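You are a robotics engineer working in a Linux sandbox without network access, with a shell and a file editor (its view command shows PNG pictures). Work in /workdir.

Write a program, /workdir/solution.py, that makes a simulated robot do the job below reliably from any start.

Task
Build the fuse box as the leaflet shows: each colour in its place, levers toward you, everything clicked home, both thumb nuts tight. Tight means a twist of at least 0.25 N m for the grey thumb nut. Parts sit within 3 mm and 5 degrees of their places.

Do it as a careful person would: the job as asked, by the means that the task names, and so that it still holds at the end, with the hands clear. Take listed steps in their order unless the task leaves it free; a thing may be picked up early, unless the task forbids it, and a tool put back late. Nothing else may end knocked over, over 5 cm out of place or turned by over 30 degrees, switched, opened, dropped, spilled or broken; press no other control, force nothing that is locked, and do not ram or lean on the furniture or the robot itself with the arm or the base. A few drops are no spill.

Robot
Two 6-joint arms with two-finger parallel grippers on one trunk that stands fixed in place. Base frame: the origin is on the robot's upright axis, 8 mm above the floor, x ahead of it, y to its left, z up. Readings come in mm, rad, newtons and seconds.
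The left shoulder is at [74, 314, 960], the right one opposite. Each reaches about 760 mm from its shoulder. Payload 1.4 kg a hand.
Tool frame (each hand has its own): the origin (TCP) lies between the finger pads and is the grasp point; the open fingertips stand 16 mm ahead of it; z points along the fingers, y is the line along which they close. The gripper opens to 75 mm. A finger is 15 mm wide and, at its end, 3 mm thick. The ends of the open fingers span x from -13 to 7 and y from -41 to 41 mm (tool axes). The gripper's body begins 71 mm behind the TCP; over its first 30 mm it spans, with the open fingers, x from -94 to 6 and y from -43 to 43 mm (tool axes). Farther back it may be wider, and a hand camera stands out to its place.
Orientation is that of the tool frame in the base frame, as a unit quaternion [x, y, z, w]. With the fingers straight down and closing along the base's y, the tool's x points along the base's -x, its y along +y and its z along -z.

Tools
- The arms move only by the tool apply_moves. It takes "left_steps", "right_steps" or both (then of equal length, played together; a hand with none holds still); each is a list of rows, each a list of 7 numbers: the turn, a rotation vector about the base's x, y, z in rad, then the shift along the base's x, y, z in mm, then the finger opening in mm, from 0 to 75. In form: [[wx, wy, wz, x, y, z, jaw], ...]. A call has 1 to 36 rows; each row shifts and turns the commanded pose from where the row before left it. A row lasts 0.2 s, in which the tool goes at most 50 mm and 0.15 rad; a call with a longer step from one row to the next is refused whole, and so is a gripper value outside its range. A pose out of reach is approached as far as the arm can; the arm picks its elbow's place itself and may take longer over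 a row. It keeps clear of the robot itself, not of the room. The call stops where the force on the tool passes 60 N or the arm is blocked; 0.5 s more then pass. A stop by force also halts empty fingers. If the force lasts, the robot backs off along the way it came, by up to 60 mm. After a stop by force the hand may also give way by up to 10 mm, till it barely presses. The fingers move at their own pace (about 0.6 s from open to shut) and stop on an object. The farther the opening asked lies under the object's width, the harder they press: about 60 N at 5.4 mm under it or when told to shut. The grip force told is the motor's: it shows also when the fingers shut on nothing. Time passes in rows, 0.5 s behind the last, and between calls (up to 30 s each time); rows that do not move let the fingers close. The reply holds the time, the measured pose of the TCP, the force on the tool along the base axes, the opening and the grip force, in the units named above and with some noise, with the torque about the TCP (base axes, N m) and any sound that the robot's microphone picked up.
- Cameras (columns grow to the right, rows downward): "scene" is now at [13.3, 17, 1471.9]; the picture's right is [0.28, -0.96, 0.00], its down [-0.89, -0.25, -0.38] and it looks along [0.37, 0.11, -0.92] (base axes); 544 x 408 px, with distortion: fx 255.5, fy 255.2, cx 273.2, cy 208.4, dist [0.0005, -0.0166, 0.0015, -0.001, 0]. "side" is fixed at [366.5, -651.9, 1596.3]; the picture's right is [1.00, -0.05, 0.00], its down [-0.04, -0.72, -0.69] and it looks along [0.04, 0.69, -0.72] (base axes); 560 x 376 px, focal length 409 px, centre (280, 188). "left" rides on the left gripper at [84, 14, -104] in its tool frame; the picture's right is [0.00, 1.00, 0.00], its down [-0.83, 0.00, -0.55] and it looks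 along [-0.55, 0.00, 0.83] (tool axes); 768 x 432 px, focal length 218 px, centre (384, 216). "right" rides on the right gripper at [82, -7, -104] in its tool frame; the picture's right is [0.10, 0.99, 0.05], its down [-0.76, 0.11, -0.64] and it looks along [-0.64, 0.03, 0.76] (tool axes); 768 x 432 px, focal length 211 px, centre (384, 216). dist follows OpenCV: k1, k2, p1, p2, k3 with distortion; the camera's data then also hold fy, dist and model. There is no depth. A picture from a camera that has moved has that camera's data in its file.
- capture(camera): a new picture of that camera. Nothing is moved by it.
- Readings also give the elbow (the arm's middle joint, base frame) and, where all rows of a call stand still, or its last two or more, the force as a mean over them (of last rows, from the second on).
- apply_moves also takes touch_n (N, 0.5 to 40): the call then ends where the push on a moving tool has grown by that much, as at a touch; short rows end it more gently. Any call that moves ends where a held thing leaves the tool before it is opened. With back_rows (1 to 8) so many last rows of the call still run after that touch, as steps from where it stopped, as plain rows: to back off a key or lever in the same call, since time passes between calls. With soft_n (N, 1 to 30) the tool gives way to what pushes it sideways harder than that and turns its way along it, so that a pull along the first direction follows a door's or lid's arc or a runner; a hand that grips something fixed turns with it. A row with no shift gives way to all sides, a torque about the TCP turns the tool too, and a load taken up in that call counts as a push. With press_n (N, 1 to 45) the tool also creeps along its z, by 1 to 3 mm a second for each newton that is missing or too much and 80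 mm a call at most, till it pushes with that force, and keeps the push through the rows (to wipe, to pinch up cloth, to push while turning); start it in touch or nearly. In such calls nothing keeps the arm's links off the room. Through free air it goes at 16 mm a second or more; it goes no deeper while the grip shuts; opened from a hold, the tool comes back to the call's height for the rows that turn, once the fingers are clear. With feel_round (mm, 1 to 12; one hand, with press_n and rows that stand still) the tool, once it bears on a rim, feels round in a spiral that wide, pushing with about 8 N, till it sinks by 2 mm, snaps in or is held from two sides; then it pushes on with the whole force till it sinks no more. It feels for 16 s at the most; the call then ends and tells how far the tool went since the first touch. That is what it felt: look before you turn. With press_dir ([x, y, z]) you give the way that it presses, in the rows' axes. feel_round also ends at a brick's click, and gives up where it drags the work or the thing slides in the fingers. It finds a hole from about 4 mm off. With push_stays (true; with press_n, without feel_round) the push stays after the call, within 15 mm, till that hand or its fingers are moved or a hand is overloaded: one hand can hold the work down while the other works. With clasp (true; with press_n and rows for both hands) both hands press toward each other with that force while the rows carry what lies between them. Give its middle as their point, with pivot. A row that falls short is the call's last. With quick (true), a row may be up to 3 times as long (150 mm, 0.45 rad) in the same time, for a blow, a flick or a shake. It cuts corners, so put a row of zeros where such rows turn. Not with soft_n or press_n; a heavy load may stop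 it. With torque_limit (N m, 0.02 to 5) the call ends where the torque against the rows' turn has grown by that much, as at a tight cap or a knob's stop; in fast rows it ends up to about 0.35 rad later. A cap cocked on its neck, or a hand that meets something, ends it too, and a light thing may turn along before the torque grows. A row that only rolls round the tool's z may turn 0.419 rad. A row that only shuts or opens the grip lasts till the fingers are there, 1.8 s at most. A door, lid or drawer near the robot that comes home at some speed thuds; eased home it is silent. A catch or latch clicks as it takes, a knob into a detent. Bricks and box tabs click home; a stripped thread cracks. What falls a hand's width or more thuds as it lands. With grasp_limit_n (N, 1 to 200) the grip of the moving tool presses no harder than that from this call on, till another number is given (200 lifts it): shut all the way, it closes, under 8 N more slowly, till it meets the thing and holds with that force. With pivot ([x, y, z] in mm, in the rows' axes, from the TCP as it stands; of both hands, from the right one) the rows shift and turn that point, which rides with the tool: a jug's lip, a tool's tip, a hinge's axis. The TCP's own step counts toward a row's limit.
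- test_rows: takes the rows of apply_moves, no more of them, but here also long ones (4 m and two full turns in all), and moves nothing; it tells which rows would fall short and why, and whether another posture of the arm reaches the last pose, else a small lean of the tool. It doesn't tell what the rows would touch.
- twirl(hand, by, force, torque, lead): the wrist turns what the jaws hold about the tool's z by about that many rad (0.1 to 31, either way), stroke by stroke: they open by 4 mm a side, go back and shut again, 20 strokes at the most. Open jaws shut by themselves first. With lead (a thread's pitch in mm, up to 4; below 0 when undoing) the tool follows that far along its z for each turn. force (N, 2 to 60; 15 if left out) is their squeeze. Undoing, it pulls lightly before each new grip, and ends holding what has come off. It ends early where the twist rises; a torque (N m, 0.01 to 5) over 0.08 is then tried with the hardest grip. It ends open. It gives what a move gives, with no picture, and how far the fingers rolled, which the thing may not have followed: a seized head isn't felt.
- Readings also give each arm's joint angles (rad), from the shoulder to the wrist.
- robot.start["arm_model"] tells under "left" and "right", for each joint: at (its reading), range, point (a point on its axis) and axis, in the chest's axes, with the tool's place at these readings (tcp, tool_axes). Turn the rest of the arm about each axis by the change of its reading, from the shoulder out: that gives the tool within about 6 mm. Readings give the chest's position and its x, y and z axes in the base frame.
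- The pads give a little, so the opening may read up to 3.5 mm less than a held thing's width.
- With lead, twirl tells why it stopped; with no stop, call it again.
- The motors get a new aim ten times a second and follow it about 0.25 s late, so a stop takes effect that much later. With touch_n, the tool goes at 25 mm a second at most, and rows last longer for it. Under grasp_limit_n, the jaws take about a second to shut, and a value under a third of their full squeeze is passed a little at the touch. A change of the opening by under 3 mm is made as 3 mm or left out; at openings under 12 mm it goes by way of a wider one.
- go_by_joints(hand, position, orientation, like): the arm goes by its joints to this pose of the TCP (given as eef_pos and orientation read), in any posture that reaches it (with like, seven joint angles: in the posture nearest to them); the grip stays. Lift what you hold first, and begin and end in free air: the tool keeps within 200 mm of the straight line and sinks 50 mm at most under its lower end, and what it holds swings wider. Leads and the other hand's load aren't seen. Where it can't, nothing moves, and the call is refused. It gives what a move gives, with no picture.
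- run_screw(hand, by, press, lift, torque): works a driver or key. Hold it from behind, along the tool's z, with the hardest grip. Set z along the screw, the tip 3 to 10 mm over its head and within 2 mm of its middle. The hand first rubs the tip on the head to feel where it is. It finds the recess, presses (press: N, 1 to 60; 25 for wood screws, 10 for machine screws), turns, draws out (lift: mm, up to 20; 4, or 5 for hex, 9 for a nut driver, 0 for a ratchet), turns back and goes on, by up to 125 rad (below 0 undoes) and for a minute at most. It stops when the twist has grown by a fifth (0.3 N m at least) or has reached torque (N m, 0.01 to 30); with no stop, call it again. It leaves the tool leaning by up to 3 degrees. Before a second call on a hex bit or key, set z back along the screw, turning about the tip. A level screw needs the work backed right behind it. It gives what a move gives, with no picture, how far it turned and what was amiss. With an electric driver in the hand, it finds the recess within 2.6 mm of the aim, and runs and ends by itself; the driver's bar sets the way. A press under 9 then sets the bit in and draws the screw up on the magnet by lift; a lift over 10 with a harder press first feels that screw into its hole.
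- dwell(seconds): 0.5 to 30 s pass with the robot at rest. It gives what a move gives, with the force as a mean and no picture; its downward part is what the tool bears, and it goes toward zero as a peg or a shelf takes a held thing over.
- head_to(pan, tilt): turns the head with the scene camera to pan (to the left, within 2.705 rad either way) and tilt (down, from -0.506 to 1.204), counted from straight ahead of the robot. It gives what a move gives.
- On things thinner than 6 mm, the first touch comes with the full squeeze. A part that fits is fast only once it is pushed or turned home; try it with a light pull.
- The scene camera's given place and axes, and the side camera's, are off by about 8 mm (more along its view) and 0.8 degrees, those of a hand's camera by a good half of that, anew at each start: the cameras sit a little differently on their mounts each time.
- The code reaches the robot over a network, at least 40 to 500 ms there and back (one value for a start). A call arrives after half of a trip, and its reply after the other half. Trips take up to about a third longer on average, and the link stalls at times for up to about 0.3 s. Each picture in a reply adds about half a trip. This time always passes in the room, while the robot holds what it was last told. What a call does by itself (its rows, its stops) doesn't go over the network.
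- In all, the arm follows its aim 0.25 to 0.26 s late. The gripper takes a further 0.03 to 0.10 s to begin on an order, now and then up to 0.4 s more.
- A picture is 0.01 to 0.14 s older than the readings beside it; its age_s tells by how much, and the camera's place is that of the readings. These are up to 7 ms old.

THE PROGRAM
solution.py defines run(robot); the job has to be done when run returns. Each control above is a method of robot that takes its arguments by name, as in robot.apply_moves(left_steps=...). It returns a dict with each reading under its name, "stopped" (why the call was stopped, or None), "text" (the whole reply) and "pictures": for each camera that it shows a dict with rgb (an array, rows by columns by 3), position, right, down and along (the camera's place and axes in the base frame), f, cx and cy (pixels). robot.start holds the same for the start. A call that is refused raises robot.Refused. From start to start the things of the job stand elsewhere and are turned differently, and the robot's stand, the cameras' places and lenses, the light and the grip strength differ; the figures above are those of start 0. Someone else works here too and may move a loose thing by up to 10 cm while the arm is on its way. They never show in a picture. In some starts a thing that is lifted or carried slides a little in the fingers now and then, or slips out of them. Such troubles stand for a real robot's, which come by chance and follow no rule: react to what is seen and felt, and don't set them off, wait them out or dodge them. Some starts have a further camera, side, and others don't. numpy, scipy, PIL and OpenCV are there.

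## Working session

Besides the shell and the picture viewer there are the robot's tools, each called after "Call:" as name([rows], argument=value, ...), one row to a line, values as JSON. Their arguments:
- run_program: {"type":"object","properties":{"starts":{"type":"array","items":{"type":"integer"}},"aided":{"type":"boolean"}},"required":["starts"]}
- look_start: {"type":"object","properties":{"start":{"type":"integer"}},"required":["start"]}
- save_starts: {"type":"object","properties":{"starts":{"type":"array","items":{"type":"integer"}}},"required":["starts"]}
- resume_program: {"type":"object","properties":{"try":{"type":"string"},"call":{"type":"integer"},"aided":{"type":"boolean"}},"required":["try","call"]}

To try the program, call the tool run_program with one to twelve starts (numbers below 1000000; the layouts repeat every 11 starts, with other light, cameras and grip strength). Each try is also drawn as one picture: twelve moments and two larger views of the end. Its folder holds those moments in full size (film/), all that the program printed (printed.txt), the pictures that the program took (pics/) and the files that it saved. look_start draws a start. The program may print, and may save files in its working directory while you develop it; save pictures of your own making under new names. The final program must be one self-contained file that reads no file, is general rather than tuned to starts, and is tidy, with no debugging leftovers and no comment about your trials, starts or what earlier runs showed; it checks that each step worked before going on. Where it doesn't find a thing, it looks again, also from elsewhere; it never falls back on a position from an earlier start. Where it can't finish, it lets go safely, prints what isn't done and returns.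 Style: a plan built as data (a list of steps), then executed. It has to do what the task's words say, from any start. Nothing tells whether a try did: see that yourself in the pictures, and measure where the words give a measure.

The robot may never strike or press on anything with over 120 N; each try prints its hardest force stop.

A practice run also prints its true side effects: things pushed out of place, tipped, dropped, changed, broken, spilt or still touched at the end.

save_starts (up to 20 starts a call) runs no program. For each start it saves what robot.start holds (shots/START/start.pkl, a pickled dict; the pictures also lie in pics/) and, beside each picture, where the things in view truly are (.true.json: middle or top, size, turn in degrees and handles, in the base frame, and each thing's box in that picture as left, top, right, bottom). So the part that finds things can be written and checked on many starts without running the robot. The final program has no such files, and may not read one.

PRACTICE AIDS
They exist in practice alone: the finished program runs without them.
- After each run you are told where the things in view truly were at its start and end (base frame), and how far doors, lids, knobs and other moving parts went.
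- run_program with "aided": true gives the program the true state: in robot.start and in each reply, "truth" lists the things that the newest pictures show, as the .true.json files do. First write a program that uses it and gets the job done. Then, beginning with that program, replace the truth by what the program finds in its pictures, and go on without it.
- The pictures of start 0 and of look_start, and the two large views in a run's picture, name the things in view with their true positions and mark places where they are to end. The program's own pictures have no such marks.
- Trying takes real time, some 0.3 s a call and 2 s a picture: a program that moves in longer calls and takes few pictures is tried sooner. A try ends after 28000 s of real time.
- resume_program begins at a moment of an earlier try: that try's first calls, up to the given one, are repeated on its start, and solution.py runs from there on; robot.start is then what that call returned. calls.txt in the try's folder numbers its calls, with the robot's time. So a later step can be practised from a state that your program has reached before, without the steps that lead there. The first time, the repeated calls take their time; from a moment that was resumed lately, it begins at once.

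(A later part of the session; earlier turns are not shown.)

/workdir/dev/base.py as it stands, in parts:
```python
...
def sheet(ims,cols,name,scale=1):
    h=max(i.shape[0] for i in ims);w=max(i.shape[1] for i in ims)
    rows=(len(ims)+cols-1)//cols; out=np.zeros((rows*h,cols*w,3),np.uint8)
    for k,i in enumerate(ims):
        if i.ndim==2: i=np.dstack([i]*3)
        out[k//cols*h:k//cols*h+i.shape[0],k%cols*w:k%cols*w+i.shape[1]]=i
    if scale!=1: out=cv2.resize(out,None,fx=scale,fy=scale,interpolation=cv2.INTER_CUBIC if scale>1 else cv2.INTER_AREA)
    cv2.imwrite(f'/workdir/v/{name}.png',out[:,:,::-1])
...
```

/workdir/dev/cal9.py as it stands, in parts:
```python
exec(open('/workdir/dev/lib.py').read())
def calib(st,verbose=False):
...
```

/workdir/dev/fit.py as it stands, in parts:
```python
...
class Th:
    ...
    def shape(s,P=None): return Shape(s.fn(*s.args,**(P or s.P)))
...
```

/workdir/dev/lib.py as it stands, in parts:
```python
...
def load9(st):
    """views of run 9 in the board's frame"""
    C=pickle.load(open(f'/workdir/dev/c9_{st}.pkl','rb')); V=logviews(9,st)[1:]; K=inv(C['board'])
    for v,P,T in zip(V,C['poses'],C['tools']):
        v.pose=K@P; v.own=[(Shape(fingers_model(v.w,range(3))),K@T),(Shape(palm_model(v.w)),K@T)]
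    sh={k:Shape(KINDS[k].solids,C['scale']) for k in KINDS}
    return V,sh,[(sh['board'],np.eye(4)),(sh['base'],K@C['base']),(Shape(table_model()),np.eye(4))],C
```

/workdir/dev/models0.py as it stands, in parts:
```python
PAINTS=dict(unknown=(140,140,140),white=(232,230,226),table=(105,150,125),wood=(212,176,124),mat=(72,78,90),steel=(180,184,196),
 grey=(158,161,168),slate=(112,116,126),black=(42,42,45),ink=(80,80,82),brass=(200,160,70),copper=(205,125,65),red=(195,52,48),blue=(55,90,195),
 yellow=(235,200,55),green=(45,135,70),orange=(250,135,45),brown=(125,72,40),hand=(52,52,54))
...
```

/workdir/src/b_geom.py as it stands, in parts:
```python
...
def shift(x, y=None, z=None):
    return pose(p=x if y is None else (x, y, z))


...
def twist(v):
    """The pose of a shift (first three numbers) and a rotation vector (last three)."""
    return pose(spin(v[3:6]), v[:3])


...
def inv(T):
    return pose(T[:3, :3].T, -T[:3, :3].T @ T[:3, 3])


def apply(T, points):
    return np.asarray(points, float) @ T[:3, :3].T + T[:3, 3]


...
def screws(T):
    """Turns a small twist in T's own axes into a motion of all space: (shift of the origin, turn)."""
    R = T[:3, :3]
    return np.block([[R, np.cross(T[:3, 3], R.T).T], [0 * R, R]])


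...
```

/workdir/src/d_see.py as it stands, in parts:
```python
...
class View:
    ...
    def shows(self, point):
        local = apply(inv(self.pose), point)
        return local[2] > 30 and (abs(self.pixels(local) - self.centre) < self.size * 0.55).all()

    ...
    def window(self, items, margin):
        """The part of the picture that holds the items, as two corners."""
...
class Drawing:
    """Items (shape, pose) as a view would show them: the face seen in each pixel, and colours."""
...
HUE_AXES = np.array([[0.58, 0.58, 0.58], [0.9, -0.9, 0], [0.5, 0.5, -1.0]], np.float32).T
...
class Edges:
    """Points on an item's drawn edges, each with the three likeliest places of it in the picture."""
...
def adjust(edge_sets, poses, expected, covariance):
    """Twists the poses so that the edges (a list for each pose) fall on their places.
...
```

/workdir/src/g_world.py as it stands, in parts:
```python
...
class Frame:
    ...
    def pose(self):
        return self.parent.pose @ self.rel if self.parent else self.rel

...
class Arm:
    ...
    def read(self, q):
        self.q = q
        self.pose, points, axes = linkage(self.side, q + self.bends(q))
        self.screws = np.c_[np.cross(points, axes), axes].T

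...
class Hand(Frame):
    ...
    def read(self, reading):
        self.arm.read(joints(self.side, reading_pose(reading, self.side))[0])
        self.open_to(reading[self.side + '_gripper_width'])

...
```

View /workdir/v/a.png

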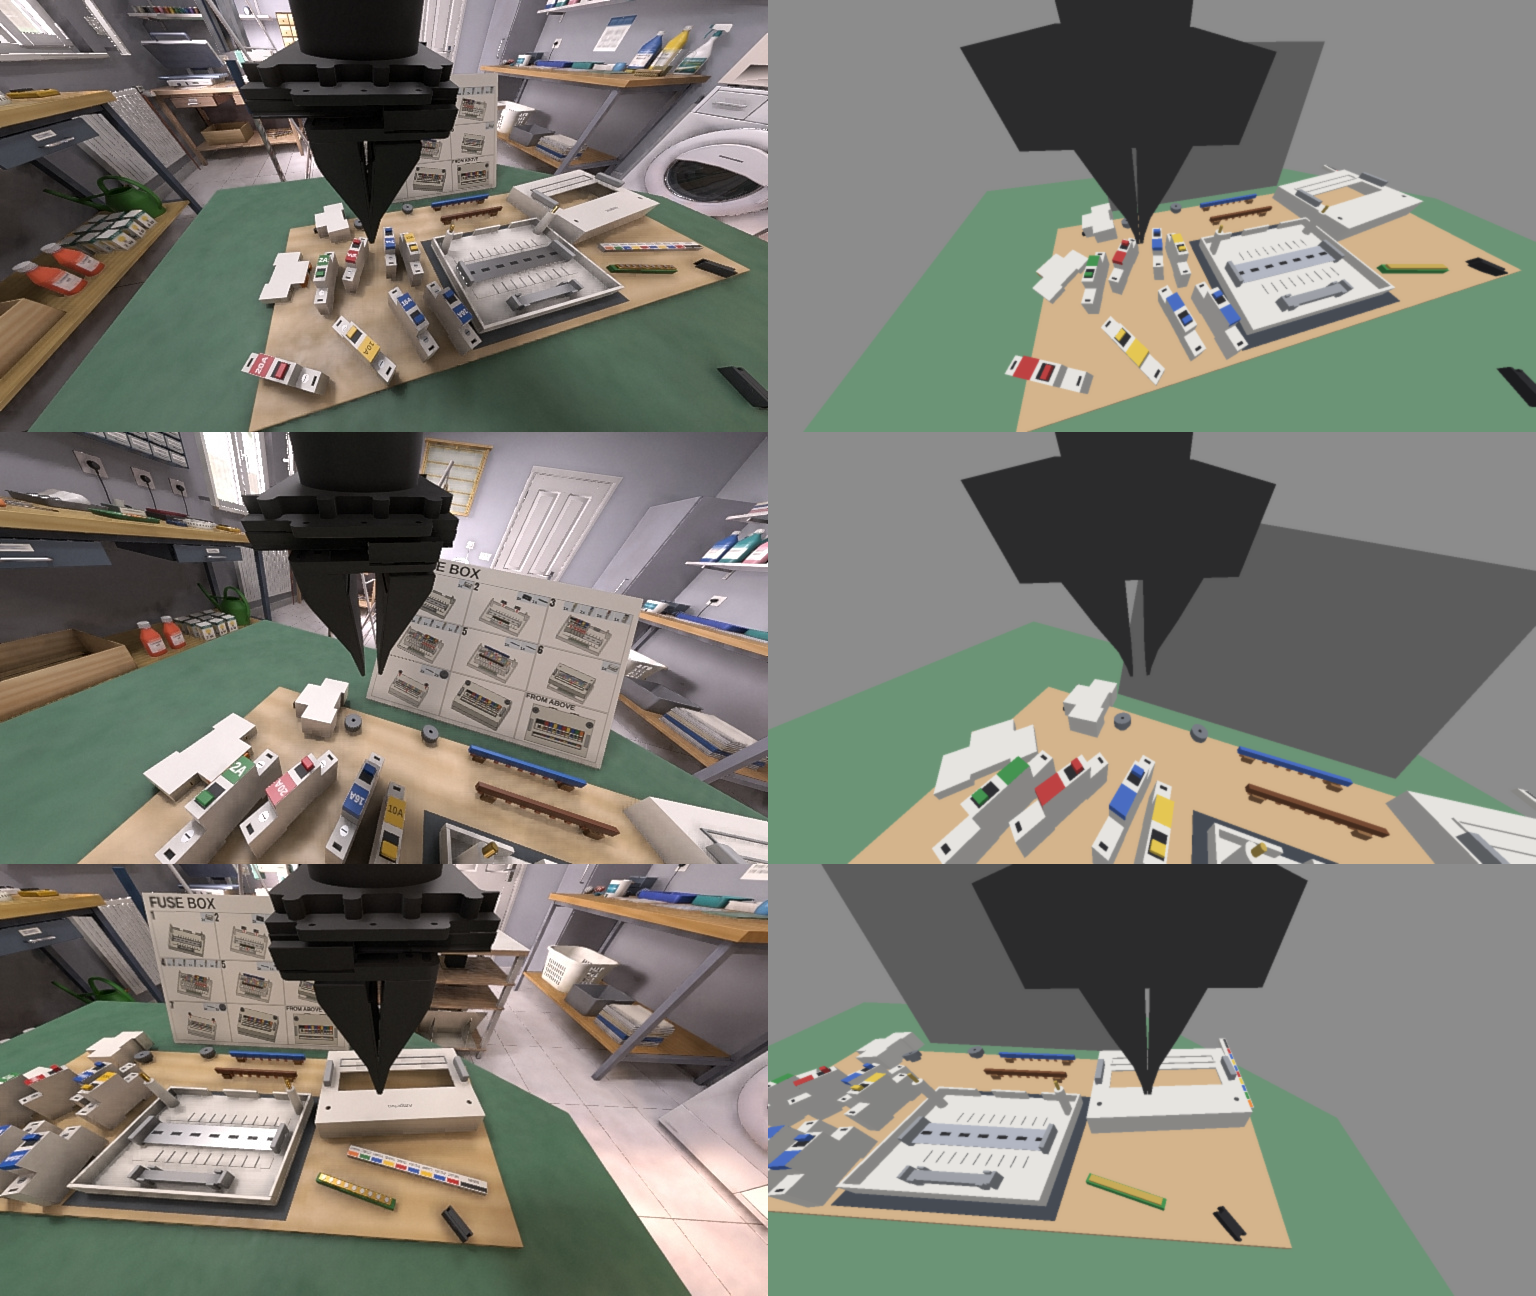

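```bash
cd /workdir && export OMP_NUM_THREADS=1 && cat > dev/col9.py <<'E'
exec(open('/workdir/dev/lib.py').read())
NM=dict(earth='earth bar',bluebar='blue busbar',brownbar='brown busbar',rcd='switch')
def settle(V,items,shape,T):
    for reach in (6,3,2):
        sets=[Edges(Drawing(v,[(shape,T)]+items+v.own,v.window([(shape,T)],8)),0,reach) for v in V if v.shows(apply(T,shape.middle))]
        sets=[e for e in sets if len(e.points)]
        if not sets: return T,0
        A=screws(inv(T)@shift(apply(T,shape.middle)))*np.array([4,4,2,.04,.04,.15])
        x,_,s=adjust([sets],[T],np.zeros(6),A@A.T); T=T@twist(x)
    return T,s[0]
out={}
for st in map(int,sys.argv[1:]):
    V,sh,known,C=load9(st); sc=C['scale']
    F=[(NM.get(k,k),pose(T[:3,:3],T[:3,3]*sc)) for k,T in pickle.load(open(f'/workdir/dev/found{st}.pkl','rb'))]
    G=[]
    for i,(k,T) in enumerate(F):
        T,s=settle(V,known+[(sh[a],b) for j,(a,b) in enumerate(F) if j!=i],sh[k],T); G.append((k,T,s))
    print(st,[(k,round(s,2)) for k,T,s in G])
    items=known+[(sh[k],T) for k,T,s in G if s>.3]
    D=[]
    for n,v in enumerate(V):
        d=Drawing(v,items+v.own,fine=1); p=d.paint[d.face].astype(np.uint8)
        up=np.concatenate([[0]]+[s.planes[:,:3]@T[2,:3] for s,T in d.items])[d.face]
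        ok=(cv2.erode(p,np.ones((3,3)))==cv2.dilate(p,np.ones((3,3))))&(p>0)
        for q in np.unique(p[ok]):
            m=np.argwhere(ok&(p==q)); m=m[np.random.permutation(len(m))[:1500]]
            D.append(np.c_[np.full(len(m),n),np.full(len(m),q),v.rgb[m[:,0],m[:,1]],up[m[:,0],m[:,1]]])
    pickle.dump((np.vstack(D).astype(np.float32),G),open(f'/workdir/dev/col{st}.pkl','wb'))
E
(python3 dev/col9.py 1 3 4 & python3 dev/col9.py 6 7 10; wait) | sed 's/np.float64//g'
cat > /tmp/a.py <<'E'
exec(open('/workdir/dev/lib.py').read())
ims=[]
for st in (1,3,4,6,7,10):
    D,_=pickle.load(open(f'/workdir/dev/col{st}.pkl','rb'))
    for cam in (0,1):
        d=D[(D[:,0]>=8)==cam]
        if not len(d): continue
        w=d[(d[:,1]==PAINT['white'])&(d[:,5]>.9)]; w=w[w[:,2:5].max(1)<250]
        med=np.median(w[:,2:5],0); print(st,cam,med,[int(np.median(w[w[:,0]==n,3])) for n in np.unique(w[:,0])])
        c=np.log(d[:,2:5]*190/med+25)@HUE_AXES
        im=np.full((400,400,3),255,np.uint8)
        for k in np.random.permutation(len(d))[:30000]:
            col=list(PAINTS.values())[int(d[k,1])]
            if d[k,1]==1: col=(255,0,255)
            x,y=int(160+c[k,1]*200),int(260-c[k,2]*180)
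            if 0<=x<400 and 0<=y<400: im[y,x]=col
        cv2.putText(im,f'{st} {cam}',(5,15),0,.5,(0,0,0)); cv2.rectangle(im,(0,0),(399,399),(0,0,0)); ims.append(im)
sheet(ims,3,'a')
E
python3 /tmp/a.py
```

```text
1 [('cover', (0.49)), ('grommet', (0.54)), ('grommet', (0.5)), ('earth bar', (0.2)), ('blue busbar', (0.51)), ('brown busbar', 0), ('blue', (0.31)), ('blue', (0.4)), ('blue', (0.38)), ('green', (0.34)), ('red', (0.37)), ('red', (0.33)), ('yellow', (0.35)), ('yellow', (0.32)), ('orange', (0.08)), ('switch', (0.16)), ('strip', (0.05)), ('nut', (0.5)), ('nut', (0.55))]
3 [('cover', (0.32)), ('grommet', (0.34)), ('grommet', (0.05)), ('earth bar', (0.27)), ('blue busbar', (0.14)), ('brown busbar', (0.28)), ('blue', (0.34)), ('blue', (0.36)), ('blue', (0.33)), ('green', (0.25)), ('red', (0.08)), ('red', (0.29)), ('yellow', (0.4)), ('yellow', (0.08)), ('orange', (0.19)), ('switch', (0.21)), ('strip', (0.11)), ('nut', (0.07)), ('nut', (0.02))]
4 [('cover', (0.53)), ('grommet', (0.35)), ('grommet', (0.48)), ('earth bar', (0.37)), ('blue busbar', (0.41)), ('brown busbar', (0.58)), ('blue', (0.36)), ('blue', (0.37)), ('blue', (0.36)), ('green', (0.29)), ('red', (0.32)), ('red', (0.34)), ('yellow', (0.26)), ('yellow', (0.34)), ('orange', (0.13)), ('switch', (0.5)), ('strip', (0.05)), ('nut', (0.37)), ('nut', (0.43))]
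6 [('cover', (0.41)), ('grommet', (0.42)), ('grommet', (0.32)), ('earth bar', (0.21)), ('blue busbar', (0.29)), ('brown busbar', (0.4)), ('blue', (0.35)), ('blue', (0.4)), ('blue', (0.27)), ('green', (0.31)), ('red', (0.29)), ('red', (0.29)), ('yellow', (0.27)), ('yellow', (0.26)), ('orange', (0.08)), ('switch', (0.18)), ('strip', (0.1)), ('nut', (0.28)), ('nut', (0.29))]
7 [('cover', (0.56)), ('grommet', (0.69)), ('grommet', (0.61)), ('earth bar', (0.4)), ('blue busbar', (0.12)), ('brown busbar', (0.61)), ('blue', (0.37)), ('blue', (0.39)), ('blue', (0.31)), ('green', (0.33)), ('red', (0.36)), ('red', (0.4)), ('yellow', (0.35)), ('yellow', (0.4)), ('orange', (0.32)), ('switch', (0.3)), ('strip', (0.07)), ('nut', (0.41)), ('nut', (0.48))]
10 [('cover', (0.46)), ('grommet', (0.56)), ('grommet', (0.47)), ('earth bar', (0.18)), ('blue busbar', (0.35)), ('brown busbar', (0.49)), ('blue', (0.32)), ('blue', (0.35)), ('blue', (0.33)), ('green', (0.33)), ('red', (0.37)), ('red', (0.3)), ('yellow', (0.32)), ('yellow', (0.35)), ('orange', (0.32)), ('switch', (0.14)), ('strip', (0.01)), ('nut', (0.27)), ('nut', (0.38))]
1 0 [214. 209. 207.] [203, 224, 210, 206, 218, 186, 219, 191]
3 0 [193. 193. 202.] [193, 194, 202, 188, 164, 219, 197, 185]
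4 0 [196. 186. 184.] [177, 181, 193, 183, 189, 209, 217, 169]
4 1 [197. 184. 176.] [174, 167, 179, 208, 184, 186, 194, 202]
6 0 [204. 206. 194.] [204, 210, 196, 217, 216, 225, 216, 176]
7 0 [206. 187. 168.] [185, 179, 196, 191, 182, 188, 199, 195]
7 1 [207. 213. 200.] [205, 206, 193, 214, 217, 226, 230, 215]
10 0 [203. 195. 193.] [195, 197, 213, 209, 187, 203, 193, 175]
10 1 [216. 215. 208.] [234, 217, 217, 224, 237, 191, 225, 217]
```

View /workdir/v/a.png

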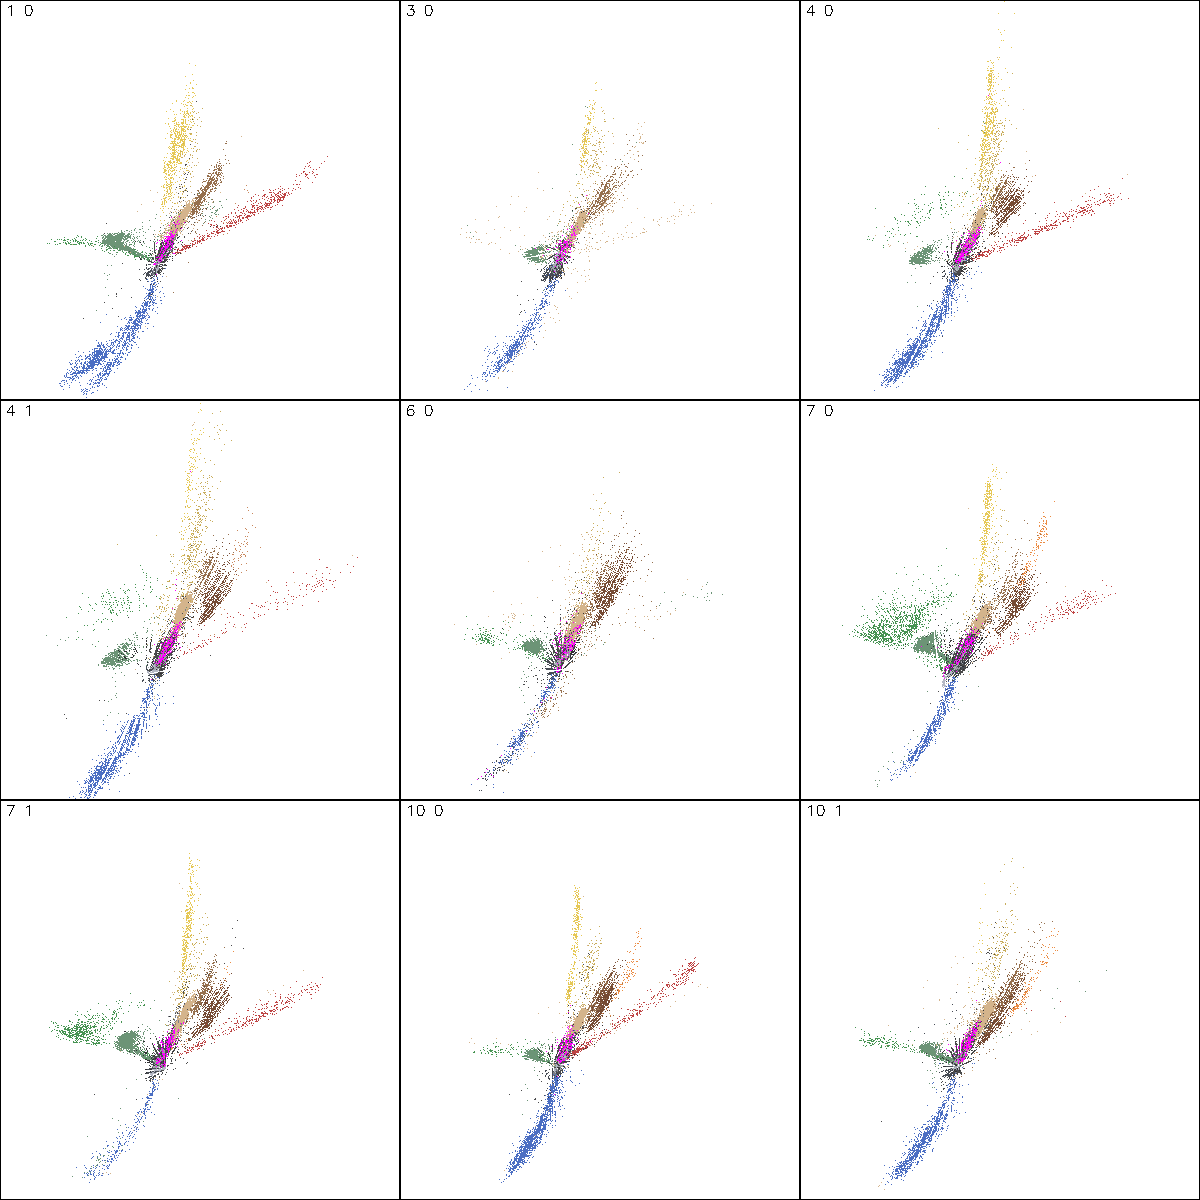

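```bash
cd /workdir && export OMP_NUM_THREADS=1 && cat > /tmp/a.py <<'E'
exec(open('/workdir/dev/lib.py').read())
ims=[]; ST={}
for st in (1,3,4,6,7,10):
    D,_=pickle.load(open(f'/workdir/dev/col{st}.pkl','rb'))
    for cam in (0,1):
        d=D[(D[:,0]>=8)==cam]
        if not len(d): continue
        w=d[(d[:,1]==PAINT['white'])&(d[:,5]>.9)]; w=w[w[:,2:5].max(1)<250]
        med=np.median(w[:,2:5],0)
        rgb=d[:,2:5]*205/med
        c=np.log(rgb+25)@HUE_AXES
        for n,p in PAINT.items():
            for u,m in (('up',d[:,5]>.7),('side',abs(d[:,5])<.3)):
                m=m&(d[:,1]==p)
                if m.sum()>30: ST.setdefault((n,u),[]).append(np.r_[np.median(rgb[m],0),np.percentile(rgb[m].mean(1),[5,95])])
        im=np.full((400,400,3),255,np.uint8)
        for k in np.random.permutation(len(d))[:40000]:
            col=list(PAINTS.values())[int(d[k,1])]
            if d[k,1]==1: col=(255,0,255)
            if d[k,1]==PAINT['slate']: col=(0,200,255)
            if d[k,1] in (PAINT['hand'],PAINT['table']): continue
            x,y=int(120+(c[k,1]*.45+c[k,2]*.9)*350),int(390-(c[k,0]-5.6)*90)
            if 0<=x<400 and 0<=y<400: im[y,x]=col
        cv2.putText(im,f'{st} {cam}',(5,15),0,.5,(0,0,0)); cv2.rectangle(im,(0,0),(399,399),(0,0,0)); ims.append(im)
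sheet(ims[:6],3,'a')
for k,v in ST.items(): print(k,len(v),np.median(v,0).round(),np.std(v,0).round())
E
python3 /tmp/a.py
```

```text
('white', 'up') 9 [212. 212. 211. 123. 247.] [ 5.  5.  5.  9. 11.]
('white', 'side') 9 [129. 121. 113.  70. 182.] [ 9.  9.  9.  6. 16.]
('table', 'up') 9 [104. 126. 107.  72. 167.] [12. 12.  9.  7. 29.]
('wood', 'up') 9 [174. 155. 127.  67. 201.] [15. 13. 12. 18. 13.]
('oak', 'up') 9 [112.  85.  67.  40. 142.] [34. 29. 26. 15. 34.]
('oak', 'side') 9 [ 70.  50.  33.  30. 105.] [13.  9.  7.  9. 25.]
('mat', 'up') 9 [ 58.  60.  62.  30. 100.] [ 5.  4.  4.  7. 22.]
('steel', 'up') 9 [166. 168. 173. 120. 253.] [34. 36. 40. 13. 21.]
('grey', 'up') 9 [166. 169. 174. 108. 203.] [ 6.  6.  6. 16.  8.]
('grey', 'side') 9 [109. 109. 110.  61. 164.] [15. 15. 16. 11. 21.]
('slate', 'up') 7 [135. 139. 144. 111. 164.] [17. 17. 17.  8. 21.]
('slate', 'side') 7 [ 60.  55.  49.  37. 122.] [10.  9.  9.  9. 23.]
('ink', 'up') 4 [ 75.  70.  63.  35. 143.] [21. 22. 21. 26. 28.]
('black', 'up') 9 [ 68.  70.  71.  39. 108.] [10. 10. 10. 11. 49.]
('black', 'side') 9 [38. 37. 36. 20. 67.] [ 6.  5.  5.  5. 22.]
('hand', 'up') 9 [ 75.  74.  74.  20. 186.] [16. 16. 17.  5. 25.]
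('hand', 'side') 9 [ 37.  36.  34.  12. 162.] [ 3.  3.  3.  3. 13.]
('brass', 'up') 9 [173. 155.  94.  71. 211.] [25. 24. 22. 21. 35.]
('brass', 'side') 9 [123. 102.  53.  49. 200.] [14. 14. 15.  8. 27.]
('copper', 'side') 3 [84. 52. 39. 34. 79.] [22. 12. 19. 20. 13.]
('red', 'up') 6 [178.  86.  89.  85. 213.] [11. 13. 16.  8. 16.]
('red', 'side') 6 [104.  41.  42.  42. 110.] [11. 11. 10.  8. 13.]
('blue', 'up') 9 [ 96. 125. 188.  88. 213.] [14. 13. 15.  9. 18.]
('blue', 'side') 9 [36. 54. 87. 39. 98.] [10. 10. 12.  8. 14.]
('yellow', 'up') 8 [207. 179.  75. 115. 188.] [12. 11. 15. 14. 17.]
('yellow', 'side') 7 [130. 101.  38.  64. 153.] [16. 15. 12. 12. 17.]
('green', 'up') 8 [ 91. 142.  99.  70. 209.] [21. 28. 23. 21. 56.]
('brown', 'up') 7 [115.  82.  70.  54. 113.] [ 6.  5.  7. 11. 17.]
('brown', 'side') 7 [65. 41. 30. 31. 62.] [6. 3. 4. 6. 6.]
('green', 'side') 7 [39. 58. 35. 24. 70.] [11. 13. 13. 13. 15.]
('wood', 'side') 2 [101.  84.  58.  52. 112.] [13. 14.  9. 11.  8.]
('orange', 'up') 4 [211. 137. 103. 108. 180.] [29. 48. 60. 17. 29.]
('orange', 'side') 1 [146.  79.  51.  65. 134.] [0. 0. 0. 0. 0.]
```

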